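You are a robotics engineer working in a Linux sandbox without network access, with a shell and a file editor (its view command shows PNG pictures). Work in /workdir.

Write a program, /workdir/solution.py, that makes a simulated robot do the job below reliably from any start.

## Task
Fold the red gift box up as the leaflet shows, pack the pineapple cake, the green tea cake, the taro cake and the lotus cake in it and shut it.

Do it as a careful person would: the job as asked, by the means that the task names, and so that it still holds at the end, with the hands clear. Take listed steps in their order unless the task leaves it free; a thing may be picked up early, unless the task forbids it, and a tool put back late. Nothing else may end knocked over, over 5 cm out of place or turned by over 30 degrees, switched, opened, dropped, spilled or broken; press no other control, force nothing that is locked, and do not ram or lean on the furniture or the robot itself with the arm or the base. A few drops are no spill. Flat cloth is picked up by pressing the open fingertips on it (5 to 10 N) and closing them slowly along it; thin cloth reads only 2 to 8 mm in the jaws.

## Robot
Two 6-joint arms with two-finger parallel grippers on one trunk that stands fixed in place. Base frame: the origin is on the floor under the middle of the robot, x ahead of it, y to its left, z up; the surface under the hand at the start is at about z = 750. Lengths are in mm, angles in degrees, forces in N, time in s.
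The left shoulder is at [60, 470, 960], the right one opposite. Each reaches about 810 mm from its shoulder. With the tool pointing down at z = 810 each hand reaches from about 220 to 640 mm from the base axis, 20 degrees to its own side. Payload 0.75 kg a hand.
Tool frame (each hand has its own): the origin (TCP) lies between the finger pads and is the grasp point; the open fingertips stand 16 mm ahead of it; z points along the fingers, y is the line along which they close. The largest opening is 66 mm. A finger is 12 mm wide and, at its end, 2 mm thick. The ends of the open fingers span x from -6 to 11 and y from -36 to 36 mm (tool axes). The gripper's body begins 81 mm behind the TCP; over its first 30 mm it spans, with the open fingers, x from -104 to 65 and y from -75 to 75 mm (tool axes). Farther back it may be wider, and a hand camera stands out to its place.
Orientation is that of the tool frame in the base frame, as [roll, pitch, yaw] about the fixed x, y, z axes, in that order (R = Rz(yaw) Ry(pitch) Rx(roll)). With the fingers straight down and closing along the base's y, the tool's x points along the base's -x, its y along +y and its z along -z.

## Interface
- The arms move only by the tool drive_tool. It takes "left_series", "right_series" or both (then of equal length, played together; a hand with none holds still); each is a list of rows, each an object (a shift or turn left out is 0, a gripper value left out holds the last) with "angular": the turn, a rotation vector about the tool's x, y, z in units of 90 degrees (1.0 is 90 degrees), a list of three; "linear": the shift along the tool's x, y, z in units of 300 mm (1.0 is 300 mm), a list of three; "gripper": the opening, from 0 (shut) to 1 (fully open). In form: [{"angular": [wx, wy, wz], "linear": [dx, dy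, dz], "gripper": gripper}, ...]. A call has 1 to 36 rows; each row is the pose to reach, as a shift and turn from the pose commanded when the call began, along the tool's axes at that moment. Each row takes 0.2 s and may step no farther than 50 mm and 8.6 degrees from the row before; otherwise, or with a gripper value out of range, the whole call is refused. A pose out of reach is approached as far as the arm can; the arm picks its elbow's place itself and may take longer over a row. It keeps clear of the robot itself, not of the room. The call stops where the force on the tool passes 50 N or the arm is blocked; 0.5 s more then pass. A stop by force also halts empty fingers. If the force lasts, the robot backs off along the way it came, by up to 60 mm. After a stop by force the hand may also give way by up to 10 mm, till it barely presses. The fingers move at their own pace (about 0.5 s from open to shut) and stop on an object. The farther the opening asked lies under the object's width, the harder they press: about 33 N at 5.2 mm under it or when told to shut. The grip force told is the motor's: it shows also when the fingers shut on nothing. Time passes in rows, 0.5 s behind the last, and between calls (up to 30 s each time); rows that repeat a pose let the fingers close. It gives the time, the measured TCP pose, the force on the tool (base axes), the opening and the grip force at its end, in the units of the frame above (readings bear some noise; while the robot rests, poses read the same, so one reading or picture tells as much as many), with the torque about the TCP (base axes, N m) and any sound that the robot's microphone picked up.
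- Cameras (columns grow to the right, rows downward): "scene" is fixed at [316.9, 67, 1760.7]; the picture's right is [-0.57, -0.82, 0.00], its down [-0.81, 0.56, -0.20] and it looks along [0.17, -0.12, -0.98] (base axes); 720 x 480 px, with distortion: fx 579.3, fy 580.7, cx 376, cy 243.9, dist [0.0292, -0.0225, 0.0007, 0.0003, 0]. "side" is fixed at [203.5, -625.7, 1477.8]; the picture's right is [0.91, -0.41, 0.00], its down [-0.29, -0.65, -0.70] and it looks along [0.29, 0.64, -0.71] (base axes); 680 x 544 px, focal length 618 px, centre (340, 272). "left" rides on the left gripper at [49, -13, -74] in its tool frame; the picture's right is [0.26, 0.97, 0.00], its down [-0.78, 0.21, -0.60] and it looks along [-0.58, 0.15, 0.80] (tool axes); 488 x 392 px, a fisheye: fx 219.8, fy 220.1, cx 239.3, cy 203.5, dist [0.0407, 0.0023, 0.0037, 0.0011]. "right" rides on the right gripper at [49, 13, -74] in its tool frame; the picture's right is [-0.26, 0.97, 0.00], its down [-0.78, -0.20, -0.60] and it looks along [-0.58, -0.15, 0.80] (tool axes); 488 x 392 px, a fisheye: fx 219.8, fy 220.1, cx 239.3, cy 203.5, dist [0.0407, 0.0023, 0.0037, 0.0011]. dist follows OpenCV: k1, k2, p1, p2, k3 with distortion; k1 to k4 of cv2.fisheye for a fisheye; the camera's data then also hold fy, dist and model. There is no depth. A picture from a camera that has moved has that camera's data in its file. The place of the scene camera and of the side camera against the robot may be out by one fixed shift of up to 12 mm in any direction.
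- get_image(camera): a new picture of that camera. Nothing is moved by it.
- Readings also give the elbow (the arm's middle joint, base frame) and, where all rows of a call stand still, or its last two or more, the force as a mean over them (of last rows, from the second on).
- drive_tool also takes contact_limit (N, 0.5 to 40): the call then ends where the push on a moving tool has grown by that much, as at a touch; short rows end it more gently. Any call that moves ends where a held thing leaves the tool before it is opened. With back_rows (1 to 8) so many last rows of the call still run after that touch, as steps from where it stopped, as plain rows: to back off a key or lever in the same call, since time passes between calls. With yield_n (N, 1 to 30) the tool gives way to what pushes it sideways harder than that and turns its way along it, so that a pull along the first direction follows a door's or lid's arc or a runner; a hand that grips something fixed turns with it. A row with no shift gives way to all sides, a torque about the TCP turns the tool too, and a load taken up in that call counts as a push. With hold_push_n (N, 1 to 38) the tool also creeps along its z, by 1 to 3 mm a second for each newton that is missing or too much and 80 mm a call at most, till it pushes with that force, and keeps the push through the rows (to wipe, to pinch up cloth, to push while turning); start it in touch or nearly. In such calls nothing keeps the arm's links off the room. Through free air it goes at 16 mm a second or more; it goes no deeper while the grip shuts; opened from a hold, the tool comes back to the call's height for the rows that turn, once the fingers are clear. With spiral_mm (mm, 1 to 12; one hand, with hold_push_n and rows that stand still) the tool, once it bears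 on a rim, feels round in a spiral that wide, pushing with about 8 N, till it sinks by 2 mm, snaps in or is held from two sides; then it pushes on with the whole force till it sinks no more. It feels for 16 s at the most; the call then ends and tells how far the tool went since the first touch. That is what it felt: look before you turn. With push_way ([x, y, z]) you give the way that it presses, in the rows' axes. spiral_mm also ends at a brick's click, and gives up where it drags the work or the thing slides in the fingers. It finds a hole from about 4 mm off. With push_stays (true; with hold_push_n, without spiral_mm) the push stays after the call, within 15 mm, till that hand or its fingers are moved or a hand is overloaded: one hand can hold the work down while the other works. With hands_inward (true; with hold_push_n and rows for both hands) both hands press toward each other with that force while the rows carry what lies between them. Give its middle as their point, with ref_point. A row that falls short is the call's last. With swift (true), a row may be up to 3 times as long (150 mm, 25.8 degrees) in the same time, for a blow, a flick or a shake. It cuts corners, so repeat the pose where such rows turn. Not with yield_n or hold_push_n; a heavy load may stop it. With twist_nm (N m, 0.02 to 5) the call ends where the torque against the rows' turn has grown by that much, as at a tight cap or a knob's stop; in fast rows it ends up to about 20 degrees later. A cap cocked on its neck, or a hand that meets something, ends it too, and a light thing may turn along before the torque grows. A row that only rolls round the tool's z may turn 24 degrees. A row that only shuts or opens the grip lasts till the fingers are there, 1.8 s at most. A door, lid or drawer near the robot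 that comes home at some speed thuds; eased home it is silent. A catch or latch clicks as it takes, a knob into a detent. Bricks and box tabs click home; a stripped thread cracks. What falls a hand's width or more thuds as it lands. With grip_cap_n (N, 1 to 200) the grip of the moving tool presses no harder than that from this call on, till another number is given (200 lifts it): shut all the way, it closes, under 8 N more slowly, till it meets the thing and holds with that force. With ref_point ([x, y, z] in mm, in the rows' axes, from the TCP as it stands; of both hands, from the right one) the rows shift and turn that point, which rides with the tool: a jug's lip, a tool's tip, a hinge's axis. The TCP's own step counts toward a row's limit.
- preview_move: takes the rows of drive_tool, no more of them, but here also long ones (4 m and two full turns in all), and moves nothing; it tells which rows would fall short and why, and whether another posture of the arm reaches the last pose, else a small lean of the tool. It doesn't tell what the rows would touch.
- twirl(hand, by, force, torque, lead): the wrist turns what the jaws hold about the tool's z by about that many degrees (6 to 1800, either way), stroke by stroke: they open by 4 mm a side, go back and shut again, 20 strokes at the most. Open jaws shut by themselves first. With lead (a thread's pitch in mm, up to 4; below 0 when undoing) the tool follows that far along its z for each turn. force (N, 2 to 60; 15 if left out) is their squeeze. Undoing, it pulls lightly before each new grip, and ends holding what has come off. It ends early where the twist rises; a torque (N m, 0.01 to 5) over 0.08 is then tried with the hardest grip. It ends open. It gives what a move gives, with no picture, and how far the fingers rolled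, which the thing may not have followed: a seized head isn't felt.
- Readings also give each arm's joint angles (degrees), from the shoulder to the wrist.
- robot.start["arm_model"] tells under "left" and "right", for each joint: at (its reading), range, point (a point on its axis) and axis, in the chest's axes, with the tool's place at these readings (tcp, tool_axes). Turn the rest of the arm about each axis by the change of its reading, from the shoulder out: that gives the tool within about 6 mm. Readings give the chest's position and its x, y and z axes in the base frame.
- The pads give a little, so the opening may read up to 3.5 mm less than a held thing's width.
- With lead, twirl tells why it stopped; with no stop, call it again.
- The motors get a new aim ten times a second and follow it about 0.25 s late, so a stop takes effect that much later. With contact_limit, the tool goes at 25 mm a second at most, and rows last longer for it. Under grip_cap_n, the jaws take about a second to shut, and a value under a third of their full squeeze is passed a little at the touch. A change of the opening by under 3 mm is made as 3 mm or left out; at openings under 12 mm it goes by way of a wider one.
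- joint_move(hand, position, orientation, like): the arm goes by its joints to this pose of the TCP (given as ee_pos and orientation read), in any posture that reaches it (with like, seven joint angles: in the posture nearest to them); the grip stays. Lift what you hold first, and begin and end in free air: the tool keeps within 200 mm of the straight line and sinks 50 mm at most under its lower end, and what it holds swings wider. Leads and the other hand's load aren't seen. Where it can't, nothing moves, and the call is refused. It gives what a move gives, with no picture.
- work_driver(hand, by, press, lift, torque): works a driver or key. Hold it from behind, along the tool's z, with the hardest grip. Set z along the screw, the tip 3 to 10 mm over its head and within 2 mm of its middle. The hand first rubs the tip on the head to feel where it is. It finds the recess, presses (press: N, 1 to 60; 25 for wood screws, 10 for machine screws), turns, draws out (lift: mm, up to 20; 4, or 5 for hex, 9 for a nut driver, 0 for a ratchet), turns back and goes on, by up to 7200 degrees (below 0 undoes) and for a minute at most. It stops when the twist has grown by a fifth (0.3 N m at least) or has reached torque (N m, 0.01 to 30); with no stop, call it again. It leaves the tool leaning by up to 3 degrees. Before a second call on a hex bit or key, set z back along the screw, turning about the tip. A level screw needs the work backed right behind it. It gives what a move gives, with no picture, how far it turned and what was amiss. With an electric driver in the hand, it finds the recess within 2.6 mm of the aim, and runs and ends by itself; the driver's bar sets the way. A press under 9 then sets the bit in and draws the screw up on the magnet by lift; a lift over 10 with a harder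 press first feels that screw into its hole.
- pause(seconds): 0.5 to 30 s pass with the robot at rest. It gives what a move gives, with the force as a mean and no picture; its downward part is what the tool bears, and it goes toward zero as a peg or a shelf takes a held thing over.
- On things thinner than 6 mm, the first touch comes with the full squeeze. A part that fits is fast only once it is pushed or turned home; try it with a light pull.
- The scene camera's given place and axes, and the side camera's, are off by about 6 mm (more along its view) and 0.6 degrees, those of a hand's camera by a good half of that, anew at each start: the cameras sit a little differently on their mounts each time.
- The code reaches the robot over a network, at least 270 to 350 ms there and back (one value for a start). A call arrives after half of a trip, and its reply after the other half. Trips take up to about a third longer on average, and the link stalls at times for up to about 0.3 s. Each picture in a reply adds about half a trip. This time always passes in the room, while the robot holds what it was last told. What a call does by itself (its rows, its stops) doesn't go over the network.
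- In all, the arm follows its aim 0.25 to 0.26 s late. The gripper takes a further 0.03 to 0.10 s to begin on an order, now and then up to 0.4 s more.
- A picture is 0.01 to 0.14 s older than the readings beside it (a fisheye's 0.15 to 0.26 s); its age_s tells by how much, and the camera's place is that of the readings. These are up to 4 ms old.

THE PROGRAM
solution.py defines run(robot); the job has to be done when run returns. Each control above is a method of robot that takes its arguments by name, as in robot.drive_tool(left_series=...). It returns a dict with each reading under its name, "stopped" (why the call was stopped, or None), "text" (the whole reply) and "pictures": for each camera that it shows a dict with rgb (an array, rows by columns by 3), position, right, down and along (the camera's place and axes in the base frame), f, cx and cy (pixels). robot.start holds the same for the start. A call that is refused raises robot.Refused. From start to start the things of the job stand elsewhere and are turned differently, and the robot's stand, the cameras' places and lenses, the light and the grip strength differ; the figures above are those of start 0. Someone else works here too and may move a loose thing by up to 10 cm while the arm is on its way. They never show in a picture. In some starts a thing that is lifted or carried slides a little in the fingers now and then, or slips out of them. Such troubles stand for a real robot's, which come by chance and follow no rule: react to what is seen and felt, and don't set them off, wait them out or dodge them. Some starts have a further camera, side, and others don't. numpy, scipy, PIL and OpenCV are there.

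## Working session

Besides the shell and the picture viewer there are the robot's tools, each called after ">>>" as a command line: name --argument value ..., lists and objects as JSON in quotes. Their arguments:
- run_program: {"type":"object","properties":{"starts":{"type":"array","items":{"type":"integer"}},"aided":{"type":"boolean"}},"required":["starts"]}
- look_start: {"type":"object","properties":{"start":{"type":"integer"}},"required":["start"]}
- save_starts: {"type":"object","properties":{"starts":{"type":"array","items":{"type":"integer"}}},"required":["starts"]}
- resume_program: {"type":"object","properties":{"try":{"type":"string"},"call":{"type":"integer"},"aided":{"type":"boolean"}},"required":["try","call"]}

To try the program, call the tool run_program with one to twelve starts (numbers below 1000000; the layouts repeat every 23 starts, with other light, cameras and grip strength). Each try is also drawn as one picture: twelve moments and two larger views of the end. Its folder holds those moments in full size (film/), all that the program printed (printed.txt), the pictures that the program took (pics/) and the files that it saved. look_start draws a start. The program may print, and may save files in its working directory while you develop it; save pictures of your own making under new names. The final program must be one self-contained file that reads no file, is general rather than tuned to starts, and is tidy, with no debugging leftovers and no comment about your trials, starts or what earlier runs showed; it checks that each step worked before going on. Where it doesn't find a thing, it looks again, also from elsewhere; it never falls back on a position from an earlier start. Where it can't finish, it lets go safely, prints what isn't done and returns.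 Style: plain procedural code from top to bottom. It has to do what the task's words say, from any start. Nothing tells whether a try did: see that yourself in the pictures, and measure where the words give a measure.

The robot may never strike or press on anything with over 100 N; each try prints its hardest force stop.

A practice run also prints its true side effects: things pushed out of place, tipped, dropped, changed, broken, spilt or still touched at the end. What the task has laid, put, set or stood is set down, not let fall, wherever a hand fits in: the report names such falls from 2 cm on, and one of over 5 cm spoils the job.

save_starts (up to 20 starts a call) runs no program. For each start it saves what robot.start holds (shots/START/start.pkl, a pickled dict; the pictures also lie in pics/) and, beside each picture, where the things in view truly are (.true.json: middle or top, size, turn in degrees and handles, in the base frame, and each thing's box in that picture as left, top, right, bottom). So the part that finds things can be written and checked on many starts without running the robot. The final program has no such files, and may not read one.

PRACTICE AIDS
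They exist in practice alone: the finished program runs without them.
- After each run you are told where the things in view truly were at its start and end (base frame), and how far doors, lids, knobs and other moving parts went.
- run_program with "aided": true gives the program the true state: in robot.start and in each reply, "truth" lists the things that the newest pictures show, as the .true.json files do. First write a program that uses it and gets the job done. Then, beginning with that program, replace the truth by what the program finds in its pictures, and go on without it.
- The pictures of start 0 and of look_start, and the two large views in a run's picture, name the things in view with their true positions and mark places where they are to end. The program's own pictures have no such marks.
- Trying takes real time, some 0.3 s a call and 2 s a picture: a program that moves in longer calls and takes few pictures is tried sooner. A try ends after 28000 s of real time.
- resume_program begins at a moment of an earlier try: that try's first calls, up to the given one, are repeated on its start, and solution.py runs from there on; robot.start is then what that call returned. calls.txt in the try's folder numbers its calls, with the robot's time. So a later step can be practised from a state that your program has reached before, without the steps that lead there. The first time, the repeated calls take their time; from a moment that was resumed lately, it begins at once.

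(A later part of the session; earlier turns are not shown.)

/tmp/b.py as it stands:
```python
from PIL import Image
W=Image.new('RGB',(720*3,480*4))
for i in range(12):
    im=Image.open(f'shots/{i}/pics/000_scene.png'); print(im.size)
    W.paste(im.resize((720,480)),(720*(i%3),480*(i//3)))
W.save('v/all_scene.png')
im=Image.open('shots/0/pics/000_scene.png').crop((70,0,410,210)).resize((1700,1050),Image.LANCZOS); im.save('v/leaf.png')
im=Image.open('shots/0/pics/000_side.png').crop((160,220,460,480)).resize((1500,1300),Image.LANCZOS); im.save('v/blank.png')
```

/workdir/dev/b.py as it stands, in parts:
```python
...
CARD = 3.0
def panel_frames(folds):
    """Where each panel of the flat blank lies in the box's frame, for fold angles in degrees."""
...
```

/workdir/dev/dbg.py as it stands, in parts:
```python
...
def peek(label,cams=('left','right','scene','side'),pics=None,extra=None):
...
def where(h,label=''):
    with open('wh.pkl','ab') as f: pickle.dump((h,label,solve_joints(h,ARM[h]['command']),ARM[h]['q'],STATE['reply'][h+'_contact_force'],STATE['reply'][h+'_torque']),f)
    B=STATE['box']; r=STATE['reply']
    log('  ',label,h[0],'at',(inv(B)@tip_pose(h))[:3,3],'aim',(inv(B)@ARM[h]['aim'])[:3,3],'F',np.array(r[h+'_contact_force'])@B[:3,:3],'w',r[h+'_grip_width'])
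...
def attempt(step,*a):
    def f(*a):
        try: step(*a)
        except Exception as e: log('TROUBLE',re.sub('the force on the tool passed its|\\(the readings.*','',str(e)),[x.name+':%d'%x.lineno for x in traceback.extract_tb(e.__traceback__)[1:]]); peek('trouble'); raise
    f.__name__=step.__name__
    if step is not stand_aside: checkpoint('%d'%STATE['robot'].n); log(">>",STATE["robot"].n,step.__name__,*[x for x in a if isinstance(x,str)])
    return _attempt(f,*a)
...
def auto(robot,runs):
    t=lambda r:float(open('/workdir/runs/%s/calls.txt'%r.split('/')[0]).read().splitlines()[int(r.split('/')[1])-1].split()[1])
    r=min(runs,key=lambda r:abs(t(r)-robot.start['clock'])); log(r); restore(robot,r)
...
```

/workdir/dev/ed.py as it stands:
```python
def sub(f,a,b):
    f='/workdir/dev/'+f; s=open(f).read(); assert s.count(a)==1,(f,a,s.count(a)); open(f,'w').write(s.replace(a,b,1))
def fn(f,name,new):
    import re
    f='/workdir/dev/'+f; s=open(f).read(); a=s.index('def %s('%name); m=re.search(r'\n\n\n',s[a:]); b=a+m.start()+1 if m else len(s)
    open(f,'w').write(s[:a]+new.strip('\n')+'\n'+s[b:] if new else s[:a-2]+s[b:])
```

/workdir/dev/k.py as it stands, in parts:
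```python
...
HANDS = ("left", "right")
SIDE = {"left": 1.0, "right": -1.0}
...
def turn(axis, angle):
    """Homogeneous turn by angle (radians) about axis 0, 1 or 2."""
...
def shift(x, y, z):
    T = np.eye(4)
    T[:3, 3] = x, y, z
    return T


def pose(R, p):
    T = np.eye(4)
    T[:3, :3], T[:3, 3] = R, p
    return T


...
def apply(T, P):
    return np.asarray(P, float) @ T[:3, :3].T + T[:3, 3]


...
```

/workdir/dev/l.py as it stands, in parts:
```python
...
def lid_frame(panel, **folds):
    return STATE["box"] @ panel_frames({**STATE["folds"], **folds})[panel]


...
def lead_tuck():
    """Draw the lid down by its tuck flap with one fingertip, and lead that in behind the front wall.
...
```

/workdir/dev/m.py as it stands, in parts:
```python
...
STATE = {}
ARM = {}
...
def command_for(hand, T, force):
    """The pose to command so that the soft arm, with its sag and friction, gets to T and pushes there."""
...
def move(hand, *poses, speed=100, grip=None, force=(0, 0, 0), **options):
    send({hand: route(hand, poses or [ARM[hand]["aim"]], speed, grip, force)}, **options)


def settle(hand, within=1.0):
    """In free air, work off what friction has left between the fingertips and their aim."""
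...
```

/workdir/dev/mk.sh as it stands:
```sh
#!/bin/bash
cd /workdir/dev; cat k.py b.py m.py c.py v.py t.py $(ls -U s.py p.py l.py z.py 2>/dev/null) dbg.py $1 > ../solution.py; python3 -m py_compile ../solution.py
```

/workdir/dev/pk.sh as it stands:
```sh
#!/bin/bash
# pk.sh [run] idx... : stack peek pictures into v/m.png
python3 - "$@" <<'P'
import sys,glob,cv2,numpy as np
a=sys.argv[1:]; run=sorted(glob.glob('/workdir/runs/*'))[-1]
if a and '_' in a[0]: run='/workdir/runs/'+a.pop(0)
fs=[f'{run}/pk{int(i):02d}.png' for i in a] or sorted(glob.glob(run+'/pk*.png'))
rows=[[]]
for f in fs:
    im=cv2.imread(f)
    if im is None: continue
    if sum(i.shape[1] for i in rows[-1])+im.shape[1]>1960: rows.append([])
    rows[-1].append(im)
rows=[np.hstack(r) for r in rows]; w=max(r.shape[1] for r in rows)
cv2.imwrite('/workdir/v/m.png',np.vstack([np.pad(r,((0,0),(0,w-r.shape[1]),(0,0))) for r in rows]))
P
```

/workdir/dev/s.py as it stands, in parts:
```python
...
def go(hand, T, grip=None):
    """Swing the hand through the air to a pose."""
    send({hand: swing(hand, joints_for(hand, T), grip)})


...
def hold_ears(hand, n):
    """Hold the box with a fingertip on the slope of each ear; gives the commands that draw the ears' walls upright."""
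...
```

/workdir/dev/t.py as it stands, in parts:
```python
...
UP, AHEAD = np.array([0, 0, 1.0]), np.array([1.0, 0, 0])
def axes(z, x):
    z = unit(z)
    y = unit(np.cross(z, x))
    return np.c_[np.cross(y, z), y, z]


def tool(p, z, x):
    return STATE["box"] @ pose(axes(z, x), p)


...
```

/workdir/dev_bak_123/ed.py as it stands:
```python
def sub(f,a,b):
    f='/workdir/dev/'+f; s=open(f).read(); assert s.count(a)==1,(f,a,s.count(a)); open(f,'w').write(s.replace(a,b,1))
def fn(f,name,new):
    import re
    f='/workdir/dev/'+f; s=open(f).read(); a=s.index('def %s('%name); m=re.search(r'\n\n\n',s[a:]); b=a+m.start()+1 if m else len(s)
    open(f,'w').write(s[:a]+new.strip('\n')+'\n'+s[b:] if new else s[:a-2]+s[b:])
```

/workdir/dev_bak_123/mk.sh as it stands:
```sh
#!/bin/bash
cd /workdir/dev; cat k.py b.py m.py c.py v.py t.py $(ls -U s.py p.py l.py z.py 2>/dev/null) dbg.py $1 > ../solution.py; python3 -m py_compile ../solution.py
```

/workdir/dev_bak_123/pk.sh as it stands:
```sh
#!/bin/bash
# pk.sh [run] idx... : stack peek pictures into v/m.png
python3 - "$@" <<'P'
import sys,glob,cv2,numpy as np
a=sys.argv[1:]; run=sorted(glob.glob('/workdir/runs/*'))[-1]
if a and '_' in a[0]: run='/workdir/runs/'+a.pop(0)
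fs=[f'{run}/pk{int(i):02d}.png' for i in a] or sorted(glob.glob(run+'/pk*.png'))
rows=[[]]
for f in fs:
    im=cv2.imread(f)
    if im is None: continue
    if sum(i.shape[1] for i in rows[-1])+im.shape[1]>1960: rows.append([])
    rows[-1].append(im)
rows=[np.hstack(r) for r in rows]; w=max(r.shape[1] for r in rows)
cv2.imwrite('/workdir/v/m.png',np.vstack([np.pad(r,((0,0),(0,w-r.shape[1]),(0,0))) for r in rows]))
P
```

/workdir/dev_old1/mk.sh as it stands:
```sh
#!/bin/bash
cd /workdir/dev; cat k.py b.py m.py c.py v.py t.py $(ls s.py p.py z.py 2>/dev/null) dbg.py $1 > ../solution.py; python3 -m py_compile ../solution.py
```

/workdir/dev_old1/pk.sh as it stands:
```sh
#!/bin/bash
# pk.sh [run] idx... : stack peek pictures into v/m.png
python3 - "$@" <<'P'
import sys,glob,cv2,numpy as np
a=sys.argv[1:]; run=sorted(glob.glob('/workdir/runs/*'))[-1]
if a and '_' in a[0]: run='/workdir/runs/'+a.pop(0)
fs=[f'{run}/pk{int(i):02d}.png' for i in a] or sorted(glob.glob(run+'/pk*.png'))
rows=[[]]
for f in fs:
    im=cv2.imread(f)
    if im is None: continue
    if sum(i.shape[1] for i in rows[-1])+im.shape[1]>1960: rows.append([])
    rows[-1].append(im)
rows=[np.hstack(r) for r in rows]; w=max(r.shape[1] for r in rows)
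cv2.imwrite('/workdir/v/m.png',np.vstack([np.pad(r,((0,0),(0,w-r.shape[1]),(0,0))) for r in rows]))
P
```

View /workdir/v/m.png

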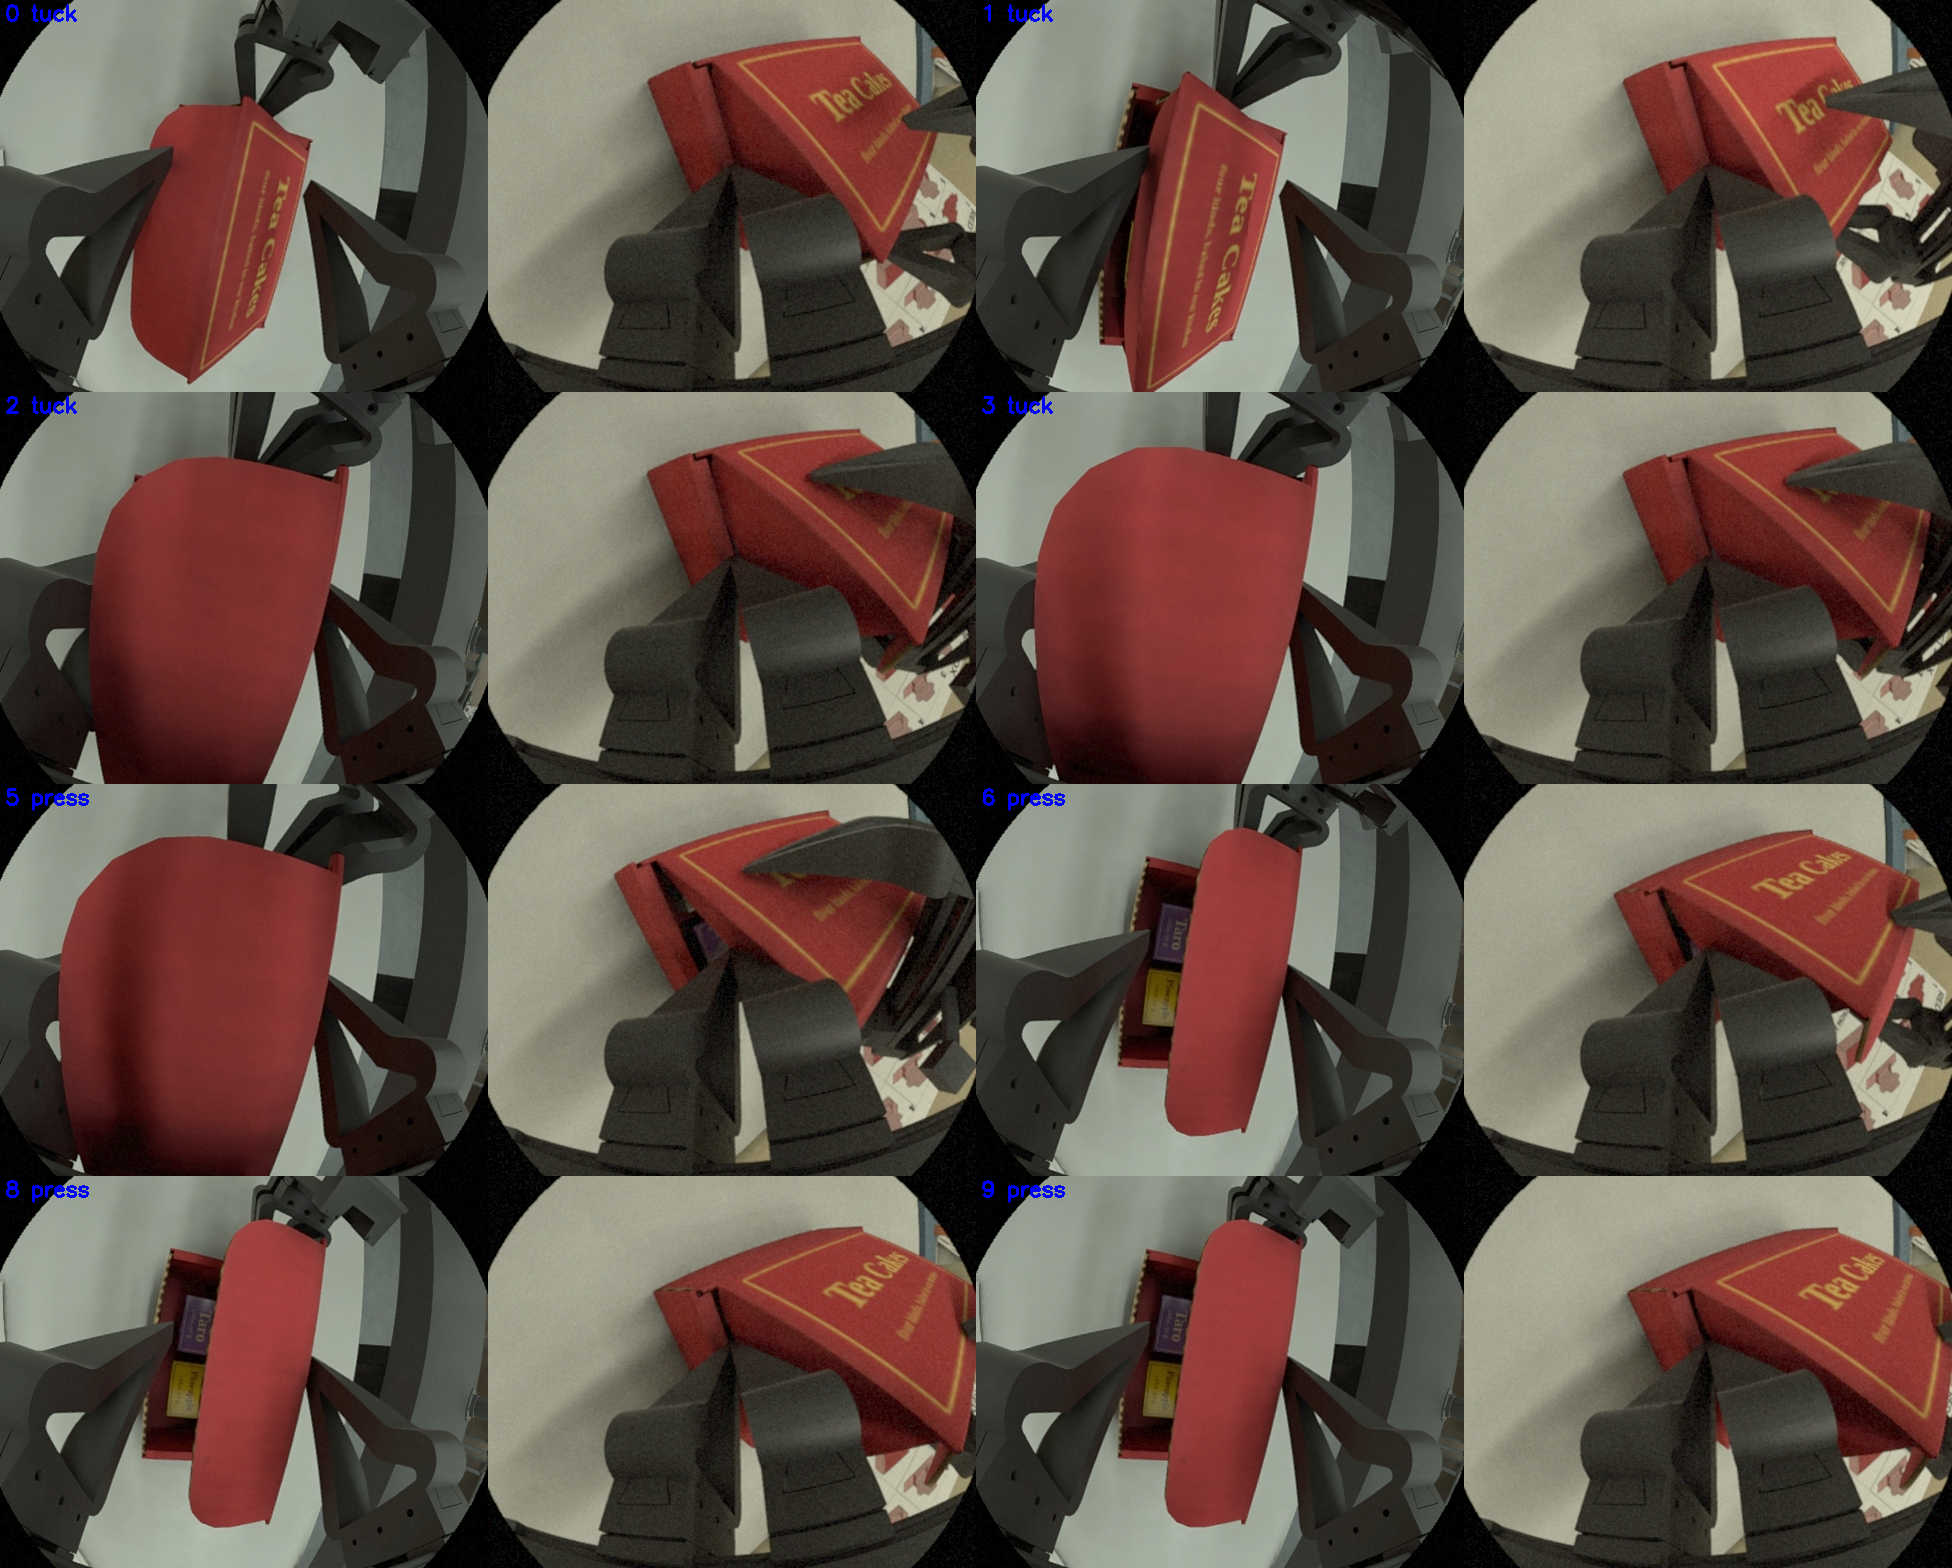

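```bash
cd /workdir; cat dev/b.py | head -60
```

```text
# ---------------------------------------------------------------- the box

def mirrored(half):
    return half + [(-u, v) for u, v in half[::-1]]


def make_panels():
    """name -> (parent, axis of the crease, its sense, its place, outline in the flat blank)."""
    notch = [(11 * np.sin(a), -107 + 11 * np.cos(a)) for a in np.radians([10, 30, 50, 70, 90])]
    panels = {
        "floor": (None, 0, 0, 0, mirrored([(88.3, -54), (88.3, 54)])),
        "front": ("floor", 0, -1, -54, mirrored(notch + [(85, -107), (85, -54)])),
        "back": ("floor", 0, 1, 54, mirrored([(85, 54), (85, 107)])),
        "lid": ("back", 0, 1, 107, mirrored([(77, 107), (77, 211.4)])),
        "tuck": ("lid", 0, 1, 211.4, mirrored([(72, 211.4), (72, 238), (69.7, 246), (65, 252.5), (58, 256.7), (50, 258)])),
    }
    ear = [(85, 56), (131, 57), (135, 61), (135, 88.5), (110, 103), (85, 104.5)]
    wing = [(77, 108.5), (89, 113), (99, 121), (110, 135), (120.5, 154), (120.5, 189.5), (77, 204.5)]
    for s, n in ((1, "+"), (-1, "-")):
        for name, parent, at, outline in (
                ("outer", "floor", 88.3, [(88.3, -55), (142, -55), (142, 55), (88.3, 55)]),
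                ("top", "outer" + n, 141.3, [(141.3, -51), (148.1, -51), (148.1, 51), (141.3, 51)]),
                ("inner", "top" + n, 148.1, [(148.1, -51), (199.3, -48), (199.3, 48), (148.1, 51)]),
                ("fear", "front", 85, [(u, -v) for u, v in ear[::-1]]),
                ("bear", "back", 85, ear),
                ("wing", "lid", 77, wing)):
            panels[name + n] = (parent, 1, -s, s * at, [(s * u, v) for u, v in outline[::s]])
    return panels


PANELS = make_panels()
FLAT = dict.fromkeys(PANELS, 0.0)
CARD = 3.0


def panel_frames(folds):
    """Where each panel of the flat blank lies in the box's frame, for fold angles in degrees."""
    frames = {}
    for name, (parent, axis, sense, at, _) in PANELS.items():
        if parent is None:
            frames[name] = np.eye(4)
            continue
        p = np.array([at * axis, at * (1 - axis), CARD / 2])
        frames[name] = frames[parent] @ shift(*p) @ turn(axis, sense * np.radians(folds[name])) @ shift(*-p)
    return frames


def make_rims():
    """name -> points along the panel's outline and the outward direction at each."""
    rims = {}
    for name, panel in PANELS.items():
        corners = np.array(panel[4], float)
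        points, normals, dense = [], [], []
        for a, b in zip(corners, np.roll(corners, -1, 0)):
            n = max(1, int(np.linalg.norm(b - a) / 5))
            d = unit(b - a)
            points += [np.r_[a + (b - a) * (i + 0.5) / n, 0] for i in range(n)]
            dense += [np.r_[a + (b - a) * i / n, 0] for i in range(n)]
```

```bash
cd /workdir/dev && cat > e45.py <<'E'
_s1=send
def send(c,**o):
    f=[x.name for x in traceback.extract_stack()]
    if f[-2]=='roll_side':
        n=max(map(len,c.values()))
        for a in range(0,n,6):
            _s1({h:r[min(a,len(r)-1):a+6] for h,r in c.items()},**o); where('left');where('right'); peek('roll',('right','scene'))
        return
    _s1(c,**o)
def main(robot):
    auto(robot,RUNS); STATE['heard']=[]
    attempt(work_side,'left','+')
RUNS= ['133_start1020/275']
E
./mk.sh e45.py && echo built
```

```text
built
```

>>> resume_program --try "133_start1020" --call 275 --aided true

```text
start 1020: the program ran to its end; ended at 624 s after 49 calls; force stops 0; side effects: none; picture: runs/135_start1020/film.png
truly, at the start (base frame, mm): red gift box middle [376.0, -95.0, 750.0], turned -3.0 degrees; pineapple cake middle [340.0, 262.0, 760.0], turned 91.0 degrees; red gift box inside top [376.0, -91.0, 752.0], turned -3.0 degrees; green tea cake middle [547.0, 113.0, 760.0], turned 47.0 degrees; taro cake middle [385.0, -346.0, 760.0], turned -118.0 degrees; lotus cake middle [495.0, -254.0, 760.0], turned 103.0 degrees; red gift box lid middle [383.0, 64.0, 750.0], turned to -0.0 degrees (shut 90.0, open 0.0); red gift box left lid wing middle [287.0, 69.0, 750.0], turned to 0.0 degrees (shut 90.0, open 0.0); red gift box back wall middle [380.0, -15.0, 750.0], turned to -0.0 degrees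 (shut 90.0, open 0.0); red gift box tuck flap middle [386.0, 139.0, 750.0], turned to -0.0 degrees (shut 90.0, open 0.0); red gift box left back ear middle [271.0, -12.0, 750.0], turned to 0.0 degrees (shut 90.0, open 0.0); red gift box right lid wing middle [479.0, 61.0, 750.0], turned to 0.0 degrees (shut 90.0, open 0.0); red gift box right back ear middle [488.0, -21.0, 750.0], turned to 0.0 degrees (shut 90.0, open 0.0); red gift box left outer wall middle [261.0, -90.0, 750.0], turned to -0.0 degrees (shut 90.0, open 0.0); red gift box left wall top middle [231.0, -89.0, 750.0], turned to -0.0 degrees (shut 90.0, open 0.0); red gift box left inner wall middle [202.0, -88.0, 750.0], turned to -0.0 degrees (shut 90.0, open 0.0)
truly, at the end (base frame, mm): red gift box middle [400.0, -96.0, 750.0], turned 89.0 degrees; pineapple cake middle [345.0, 337.0, 760.0], turned 91.0 degrees; red gift box inside top [396.0, -96.0, 752.0], turned 89.0 degrees; green tea cake middle [463.0, 338.0, 760.0], turned 46.0 degrees; taro cake middle [385.0, -346.0, 760.0], turned -118.0 degrees; lotus cake middle [349.0, -475.0, 760.0], turned 103.0 degrees; red gift box left inner wall middle [398.0, -270.0, 751.0], turned to -0.0 degrees (shut 90.0, open 0.0); red gift box left lid wing middle [286.0, -191.0, 828.0], turned to 1.1 degrees (shut 90.0, open 0.0); red gift box left wall top middle [399.0, -241.0, 751.0], turned to 0.2 degrees (shut 90.0, open 0.0); red gift box left front ear middle [438.0, -185.0, 781.0], turned to 79.4 degrees (shut 90.0, open 0.0); red gift box left back ear middle [362.0, -183.0, 780.0], turned to 83.0 degrees (shut 90.0, open 0.0); red gift box left outer wall middle [399.0, -211.0, 750.0], turned to 0.7 degrees (shut 90.0, open 0.0); red gift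 box lid middle [288.0, -95.0, 827.0], turned to -46.7 degrees (shut 90.0, open 0.0); red gift box tuck flap middle [222.0, -94.0, 864.0], turned to -1.2 degrees (shut 90.0, open 0.0); red gift box front wall middle [461.0, -96.0, 775.0], turned to 74.6 degrees (shut 90.0, open 0.0); red gift box back wall middle [340.0, -95.0, 776.0], turned to 76.3 degrees (shut 90.0, open 0.0)
truly, parts that move: red gift box lid turns from 90 (shut) to 0 (open) degrees: -0 at the start, -99.8 to 34.4 on the way, -46.7 at the end; red gift box left lid wing turns from 90 (shut) to 0 (open) degrees: 0 at the start, 0 to 7.1 on the way, 1.1 at the end; red gift box back wall turns from 90 (shut) to 0 (open) degrees: -0 at the start, -1.7 to 159.8 on the way, 76.3 at the end; red gift box tuck flap turns from 90 (shut) to 0 (open) degrees: -0 at the start, -1.3 to 0.7 on the way, -1.2 at the end; red gift box left back ear turns from 90 (shut) to 0 (open) degrees: 0 at the start, -33.4 to 161.8 on the way, 83 at the end; red gift box right lid wing turns from 90 (shut) to 0 (open) degrees: 0 at the start, 0 to 7.1 on the way, 1.1 at the end; red gift box right back ear turns from 90 (shut) to 0 (open) degrees: 0 at the start, -71.2 to 163.9 on the way, 84.8 at the end; red gift box left outer wall turns from 90 (shut) to 0 (open) degrees: -0 at the start, -0 to 3.9 on the way, 0.7 at the end
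```

```bash
cd /workdir/dev && cat ../runs/135_start1020/log.txt | cut -c1-200; ./pk.sh 135_start1020 0 2 3 4 5 6 
```

```text
133_start1020/275
>> 275 work_side left +
    l at [178.4  20.3  52.4] aim [83.8 20.  18.8] F [1.5 2.9 2.1] w 43.7
    r at [-92.6   4.1  52.5] aim [-88.9   0.7  41.5] F [-0.4 -1.   9.5] w 62.5
#0 roll: bear+=85 bear-=82 fear+=80 fear-=78 inner+=12 outer+=48 top+=16 | box 409 2 750 90 t0
    l at [146.7  20.1  51.3] aim [83.8 20.  18.8] F [2.3 4.3 1.9] w 43.7
    r at [-92.6   4.   52.5] aim [-88.9   0.7  41.5] F [-0.1  0.3 11. ] w 62.5
#1 roll: outer+=53 | box 409 2 750 90 t0
    l at [140.3  20.   53. ] aim [83.8 20.  18.8] F [2.  2.8 2.7] w 43.7
    r at [-92.6   4.   52.5] aim [-88.9   0.7  41.5] F [-0.1 -0.3 10.5] w 62.5
#2 roll: outer+=58 | box 409 2 750 90 t0
    l at [139.6  20.6  52.9] aim [83.8 20.  18.8] F [2.3 3.  2.2] w 43.6
    r at [-93.1   2.   43.9] aim [-88.9   0.7  41.5] F [-4.4  3.6 12.1] w 34.1
#3 roll: bear+=88 bear-=67 fear+=87 fear-=60 outer+=64 outer-=4 | box 399 14 756 96 t4
    l at [127.8  21.7  53.4] aim [83.8 20.  18.8] F [2.1 3.2 1.4] w 47.6
    r at [-93.7   1.   36.4] aim [-88.9   0.7  41.5] F [ 5.  -5.4  3.7] w 25.6
#4 roll: bear-=64 fear-=56 outer+=79 | box 393 15 756 97 t4
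    l at [110.2  15.6  50.6] aim [83.8 20.  18.8] F [6.7 3.5 4.7] w 50.2
    r at [-97.1  -1.3  36.6] aim [-88.9   0.7  41.5] F [ 0.3 -4.2  6. ] w 25.0
#5 roll: bear+=90 fear+=90 outer+=90 top+=25 | box 397 11 754 97 t3
    l at [80.3 23.  51.9] aim [83.8 20.  18.8] F [-0.6  0.1 -3.8] w 47.1
    r at [-91.9   3.9  41.2] aim [-88.9   0.7  41.5] F [ 0.9 -1.7  1.5] w 25.7
#6 roll: back=77 bear+=85 bear-=83 fear+=80 fear-=80 front=75 outer+=49 outer-=1 top+=16 | box 400 -85 750 90 t0
    l at [72.7 22.4 44.4] aim [83.8 20.  18.8] F [3.3 3.8 1.3] w 43.0
    r at [-91.9   4.   41.1] aim [-88.9   0.7  41.5] F [ 0.8 -2.3  2.5] w 25.7
#7 roll: lid=-47 | box 400 -89 750 90 t0
    l at [79.7 20.2 27.2] aim [83.8 20.  18.8] F [4.3 3.7 0.7] w 34.1
    r at [-91.9   4.1  41.1] aim [-88.9   0.7  41.5] F [ 0.5 -1.2  1.9] w 25.7
#8 roll:  | box 400 -96 750 89 t0
    l at [85.1 19.6 19.4] aim [83.8 20.  18.8] F [4.4 4.5 1. ] w 20.0
    r at [-91.9   4.1  41.1] aim [-88.9   0.7  41.5] F [ 1.1 -0.7  1.6] w 25.7
#9 roll:  | box 400 -96 750 89 t0
    l at [84.4 21.2 18.4] aim [83.8 20.  18.8] F [1.5 1.7 0.6] w 11.1
    r at [-91.9   4.1  41.1] aim [-88.9   0.7  41.5] F [ 0.9 -1.5  1.7] w 25.7
#10 roll:  | box 400 -96 750 89 t0
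TROUBLE the side wall isn't in the fingers ['work_side:1717', 'roll_side:1135']
#11 trouble:  | box 400 -96 750 89 t0
CHECKPOINT end call 324
```

View /workdir/v/m.png

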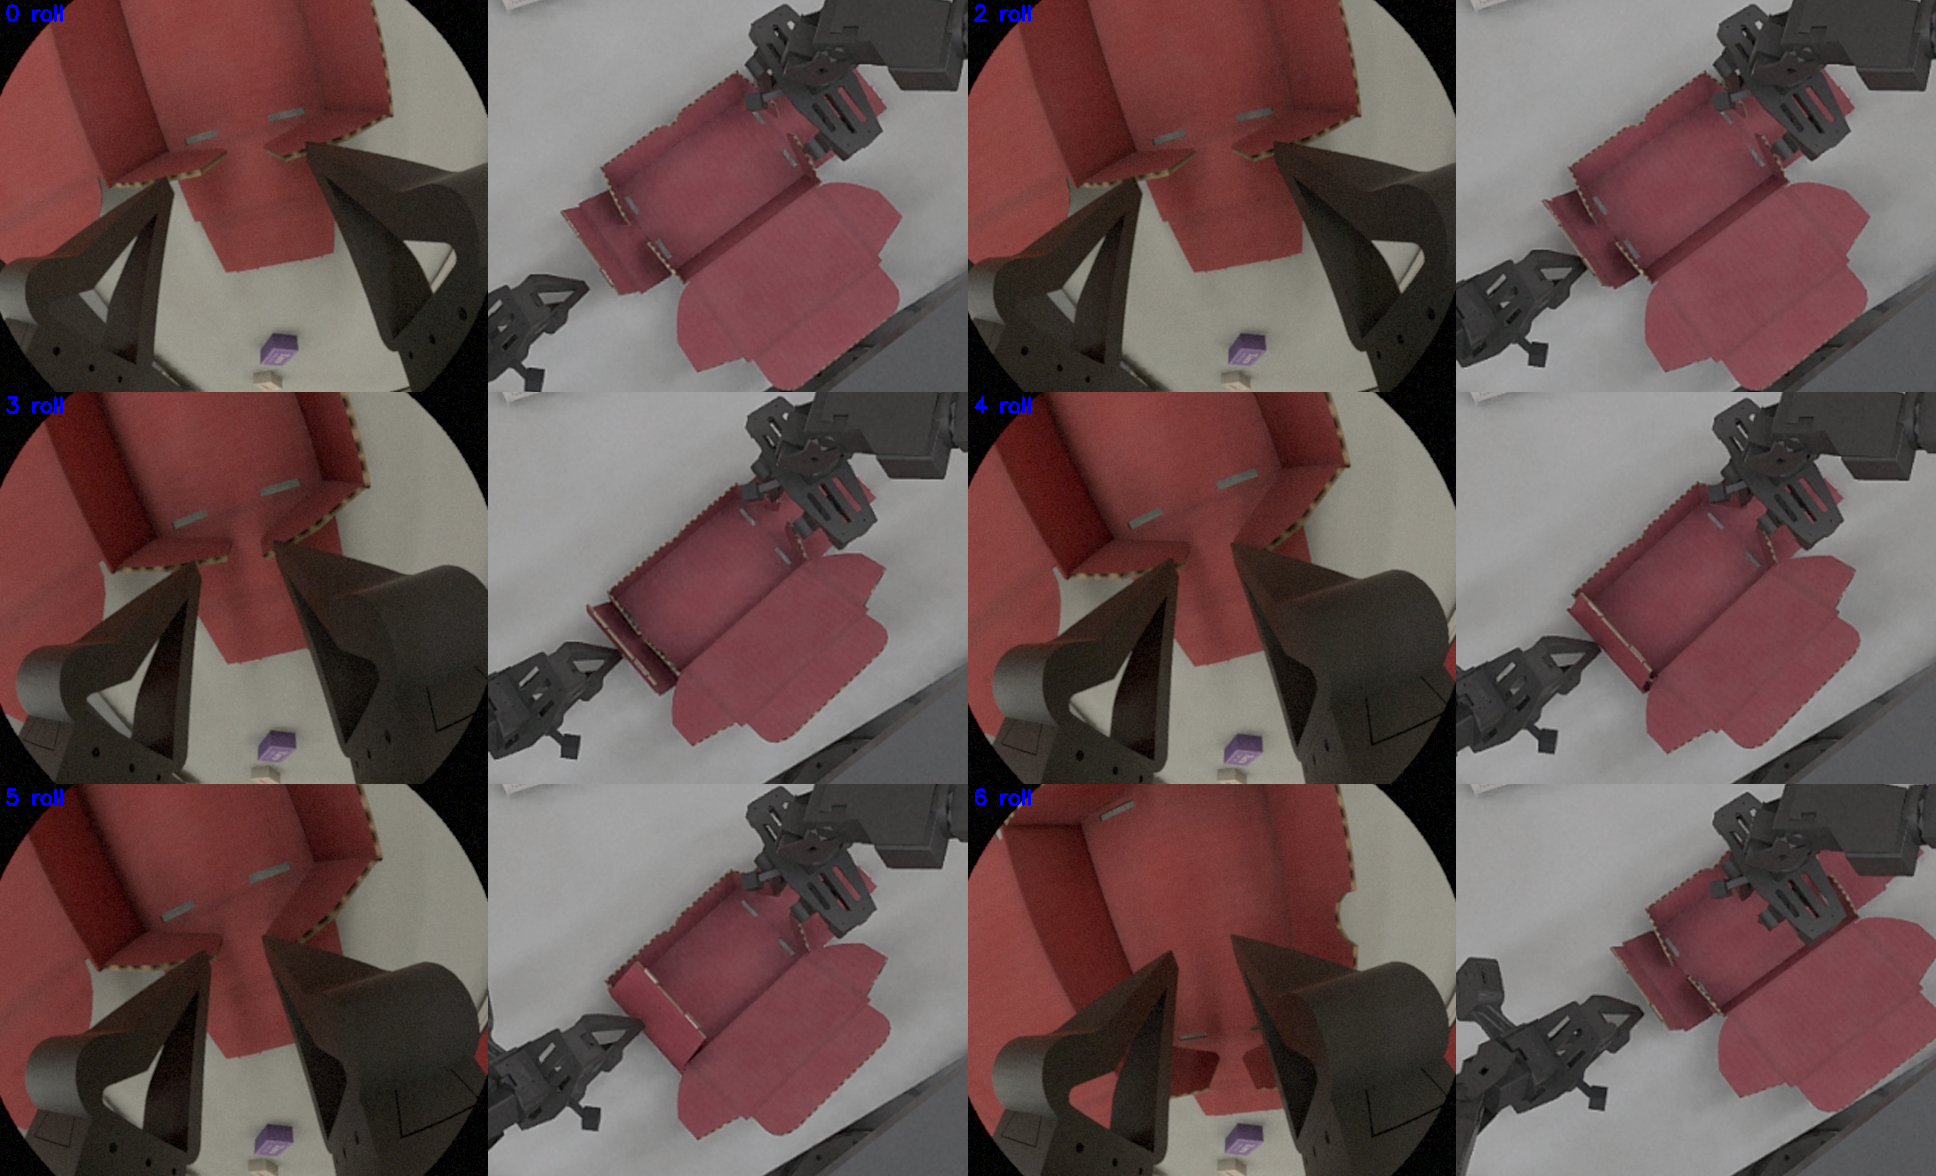

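```bash
cd /workdir/dev && cp -r /workdir/dev /workdir/dev_bak_135 && python3 - <<'E'
from ed import *
fn('s.py','hold_ears','''def hold_ears(hand, n):
    """Hold the box with a fingertip on the slope of each ear, drawn in over the floor.

    Gives the commands that draw the ears' walls upright."""
    def at(**folds):
        frames = panel_frames({**STATE["folds"], **folds})
        a, b = (apply(frames[ear + n], [122 * SIDE[hand], v, CARD / 2]) for ear, v in (("fear", -96), ("bear", 96)))
        T = tool((a + b) / 2, np.cross(b - a, [1, 0, -0.18 * SIDE[hand]]), np.cross(UP, b - a) * SIDE[hand])
        return T, min(np.linalg.norm(b - a) - 4, 66)

    folds, inward = STATE["folds"], -SIDE[hand] * STATE["box"][:3, 0]
    T, grip = at(**{ear + n: min(folds[ear + n] - 2, 81) for ear in ("fear", "bear")})
    go(hand, shift(0, 0, 50) @ T, grip)
    move(hand, shift(0, 0, 6) @ T)
    settle(hand)
    move(hand, T, speed=20, force=-7 * UP)
    folds.update({ear + n: 97 for ear in ("fear", "bear")})
    move(hand, at()[0], speed=20, force=inward - 7 * UP)
    walls = np.vstack([np.linspace((folds["front"], folds["back"]), (98, 96), 9), (98, 96), (98, 96), (94, 92)])
    stops = [at(front=front, back=back) for front, back in walls]
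    folds.update(front=87, back=87)
    return [(command_for(hand, T, 2 * inward - 15 * UP), grip) for T, grip in stops]
''')
fn('l.py','lead_tuck','''def lead_tuck():
    """Draw the lid down with one fingertip on its tuck flap and then the other on its top, and lead the flap in behind the front wall.

    The fingertips work close to the hand that holds the tray, so that the tray doesn't turn."""
    def at(lid, tuck, lean, off=0):
        R = turn(1, np.radians(lean))[:3, :3] @ axes([0, -0.58, -1], [0, -1, 0])
        p, across = apply(lid_frame("tuck", lid=lid, tuck=tuck), [-45, 242, -off]), -R[:, 1] * np.sign(R[0, 1])
        top = lid_frame("lid", lid=max(lid, 56))
        grip = min(66, (top[:3, 3] - p) @ top[:3, 2] / (across @ top[:3, 2])) if lid > 56 else 66
        return pose(R, p + grip / 2 * across + 3 * UP), grip

    lid, tuck = STATE["folds"]["lid"], STATE["folds"]["tuck"]
    first = at(lid, tuck, 0, 14)[0]
    go("left", shift(0, 0, 70) @ first, 66)
    move("left", first)
    settle("left")
    keys = np.array([(lid, tuck, 0, 0, 0), (min(lid + 35, 54), max(tuck, 62), 0, 0, 0), (56, 85, 6, 3, 1), (59, 109, 14, 4, 2),
                     (59, 109, 14, 4, 2), (70, 106, 16, 4, 2), (76, 102, 13, 0, 5)])
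    rows = {hand: [] for hand in HANDS}
    for A, B in zip(keys, keys[1:]):
        for lid, tuck, lean, push, press in np.linspace(A, B, 4 + int(np.abs(B - A).max() / 4))[1:]:
            T, grip = at(lid, tuck, lean)
            rows["left"].append((command_for("left", T, push * lid_frame("tuck", lid=lid, tuck=tuck)[:3, 2] - press * UP), grip))
            rows["right"].append((command_for("right", ARM["right"]["aim"], 0.7 * push * AHEAD - 17 * UP), 0))
    send(rows)
''')
E
sed -i "s/peek('roll',('right','scene'))/peek('roll',('right','left'))/" e45.py; ./mk.sh e45.py && echo built
```

```text
built
```

>>> resume_program --try "133_start1020" --call 275 --aided true

```text
start 1020: the program ran to its end; ended at 624 s after 50 calls; force stops 0; side effects: none; picture: runs/136_start1020/film.png
truly, at the start (base frame, mm): red gift box middle [376.0, -95.0, 750.0], turned -3.0 degrees; pineapple cake middle [340.0, 262.0, 760.0], turned 91.0 degrees; red gift box inside top [376.0, -91.0, 752.0], turned -3.0 degrees; green tea cake middle [547.0, 113.0, 760.0], turned 47.0 degrees; taro cake middle [385.0, -346.0, 760.0], turned -118.0 degrees; lotus cake middle [495.0, -254.0, 760.0], turned 103.0 degrees; red gift box lid middle [383.0, 64.0, 750.0], turned to -0.0 degrees (shut 90.0, open 0.0); red gift box left lid wing middle [287.0, 69.0, 750.0], turned to 0.0 degrees (shut 90.0, open 0.0); red gift box back wall middle [380.0, -15.0, 750.0], turned to -0.0 degrees (shut 90.0, open 0.0); red gift box tuck flap middle [386.0, 139.0, 750.0], turned to -0.0 degrees (shut 90.0, open 0.0); red gift box left back ear middle [271.0, -12.0, 750.0], turned to 0.0 degrees (shut 90.0, open 0.0); red gift box right lid wing middle [479.0, 61.0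, 750.0], turned to 0.0 degrees (shut 90.0, open 0.0); red gift box right back ear middle [488.0, -21.0, 750.0], turned to 0.0 degrees (shut 90.0, open 0.0); red gift box left outer wall middle [261.0, -90.0, 750.0], turned to -0.0 degrees (shut 90.0, open 0.0); red gift box left wall top middle [231.0, -89.0, 750.0], turned to -0.0 degrees (shut 90.0, open 0.0); red gift box left inner wall middle [202.0, -88.0, 750.0], turned to -0.0 degrees (shut 90.0, open 0.0)
truly, at the end (base frame, mm): red gift box middle [380.0, -99.0, 750.0], turned 82.0 degrees; pineapple cake middle [345.0, 337.0, 760.0], turned 91.0 degrees; red gift box inside top [376.0, -99.0, 752.0], turned 82.0 degrees; green tea cake middle [463.0, 338.0, 760.0], turned 46.0 degrees; taro cake middle [385.0, -346.0, 760.0], turned -118.0 degrees; lotus cake middle [349.0, -475.0, 760.0], turned 103.0 degrees; red gift box left inner wall middle [355.0, -272.0, 751.0], turned to -0.0 degrees (shut 90.0, open 0.0); red gift box left front ear middle [404.0, -200.0, 779.0], turned to 61.7 degrees (shut 90.0, open 0.0); red gift box left wall top middle [359.0, -243.0, 750.0], turned to 0.2 degrees (shut 90.0, open 0.0); red gift box left lid wing middle [253.0, -178.0, 828.0], turned to 1.1 degrees (shut 90.0, open 0.0); red gift box left back ear middle [328.0, -185.0, 780.0], turned to 71.3 degrees (shut 90.0, open 0.0); red gift box left outer wall middle [363.0, -213.0, 750.0], turned to 0.3 degrees (shut 90.0, open 0.0); red gift box front wall middle [438.0, -108.0, 776.0], turned to 79.8 degrees (shut 90.0, open 0.0); red gift box lid middle [267.0, -83.0, 827.0], turned to -46.4 degrees (shut 90.0, open 0.0); red gift box back wall middle [320.0, -91.0, 776.0], turned to 75.3 degrees (shut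 90.0, open 0.0); red gift box tuck flap middle [202.0, -74.0, 863.0], turned to -1.2 degrees (shut 90.0, open 0.0)
truly, parts that move: red gift box lid turns from 90 (shut) to 0 (open) degrees: -0 at the start, -46.4 to -0 on the way, -46.4 at the end; red gift box left lid wing turns from 90 (shut) to 0 (open) degrees: 0 at the start, 0 to 1.1 on the way, 1.1 at the end; red gift box back wall turns from 90 (shut) to 0 (open) degrees: -0 at the start, -0 to 78.2 on the way, 75.3 at the end; red gift box tuck flap turns from 90 (shut) to 0 (open) degrees: -0 at the start, -1.2 to -0 on the way, -1.2 at the end; red gift box left back ear turns from 90 (shut) to 0 (open) degrees: 0 at the start, 0 to 82.9 on the way, 71.3 at the end; red gift box right lid wing turns from 90 (shut) to 0 (open) degrees: 0 at the start, 0 to 1.1 on the way, 1.1 at the end; red gift box right back ear turns from 90 (shut) to 0 (open) degrees: 0 at the start, 0 to 88.9 on the way, 84.7 at the end; red gift box left outer wall turns from 90 (shut) to 0 (open) degrees: -0 at the start, -0 to 0.6 on the way, 0.3 at the end
```

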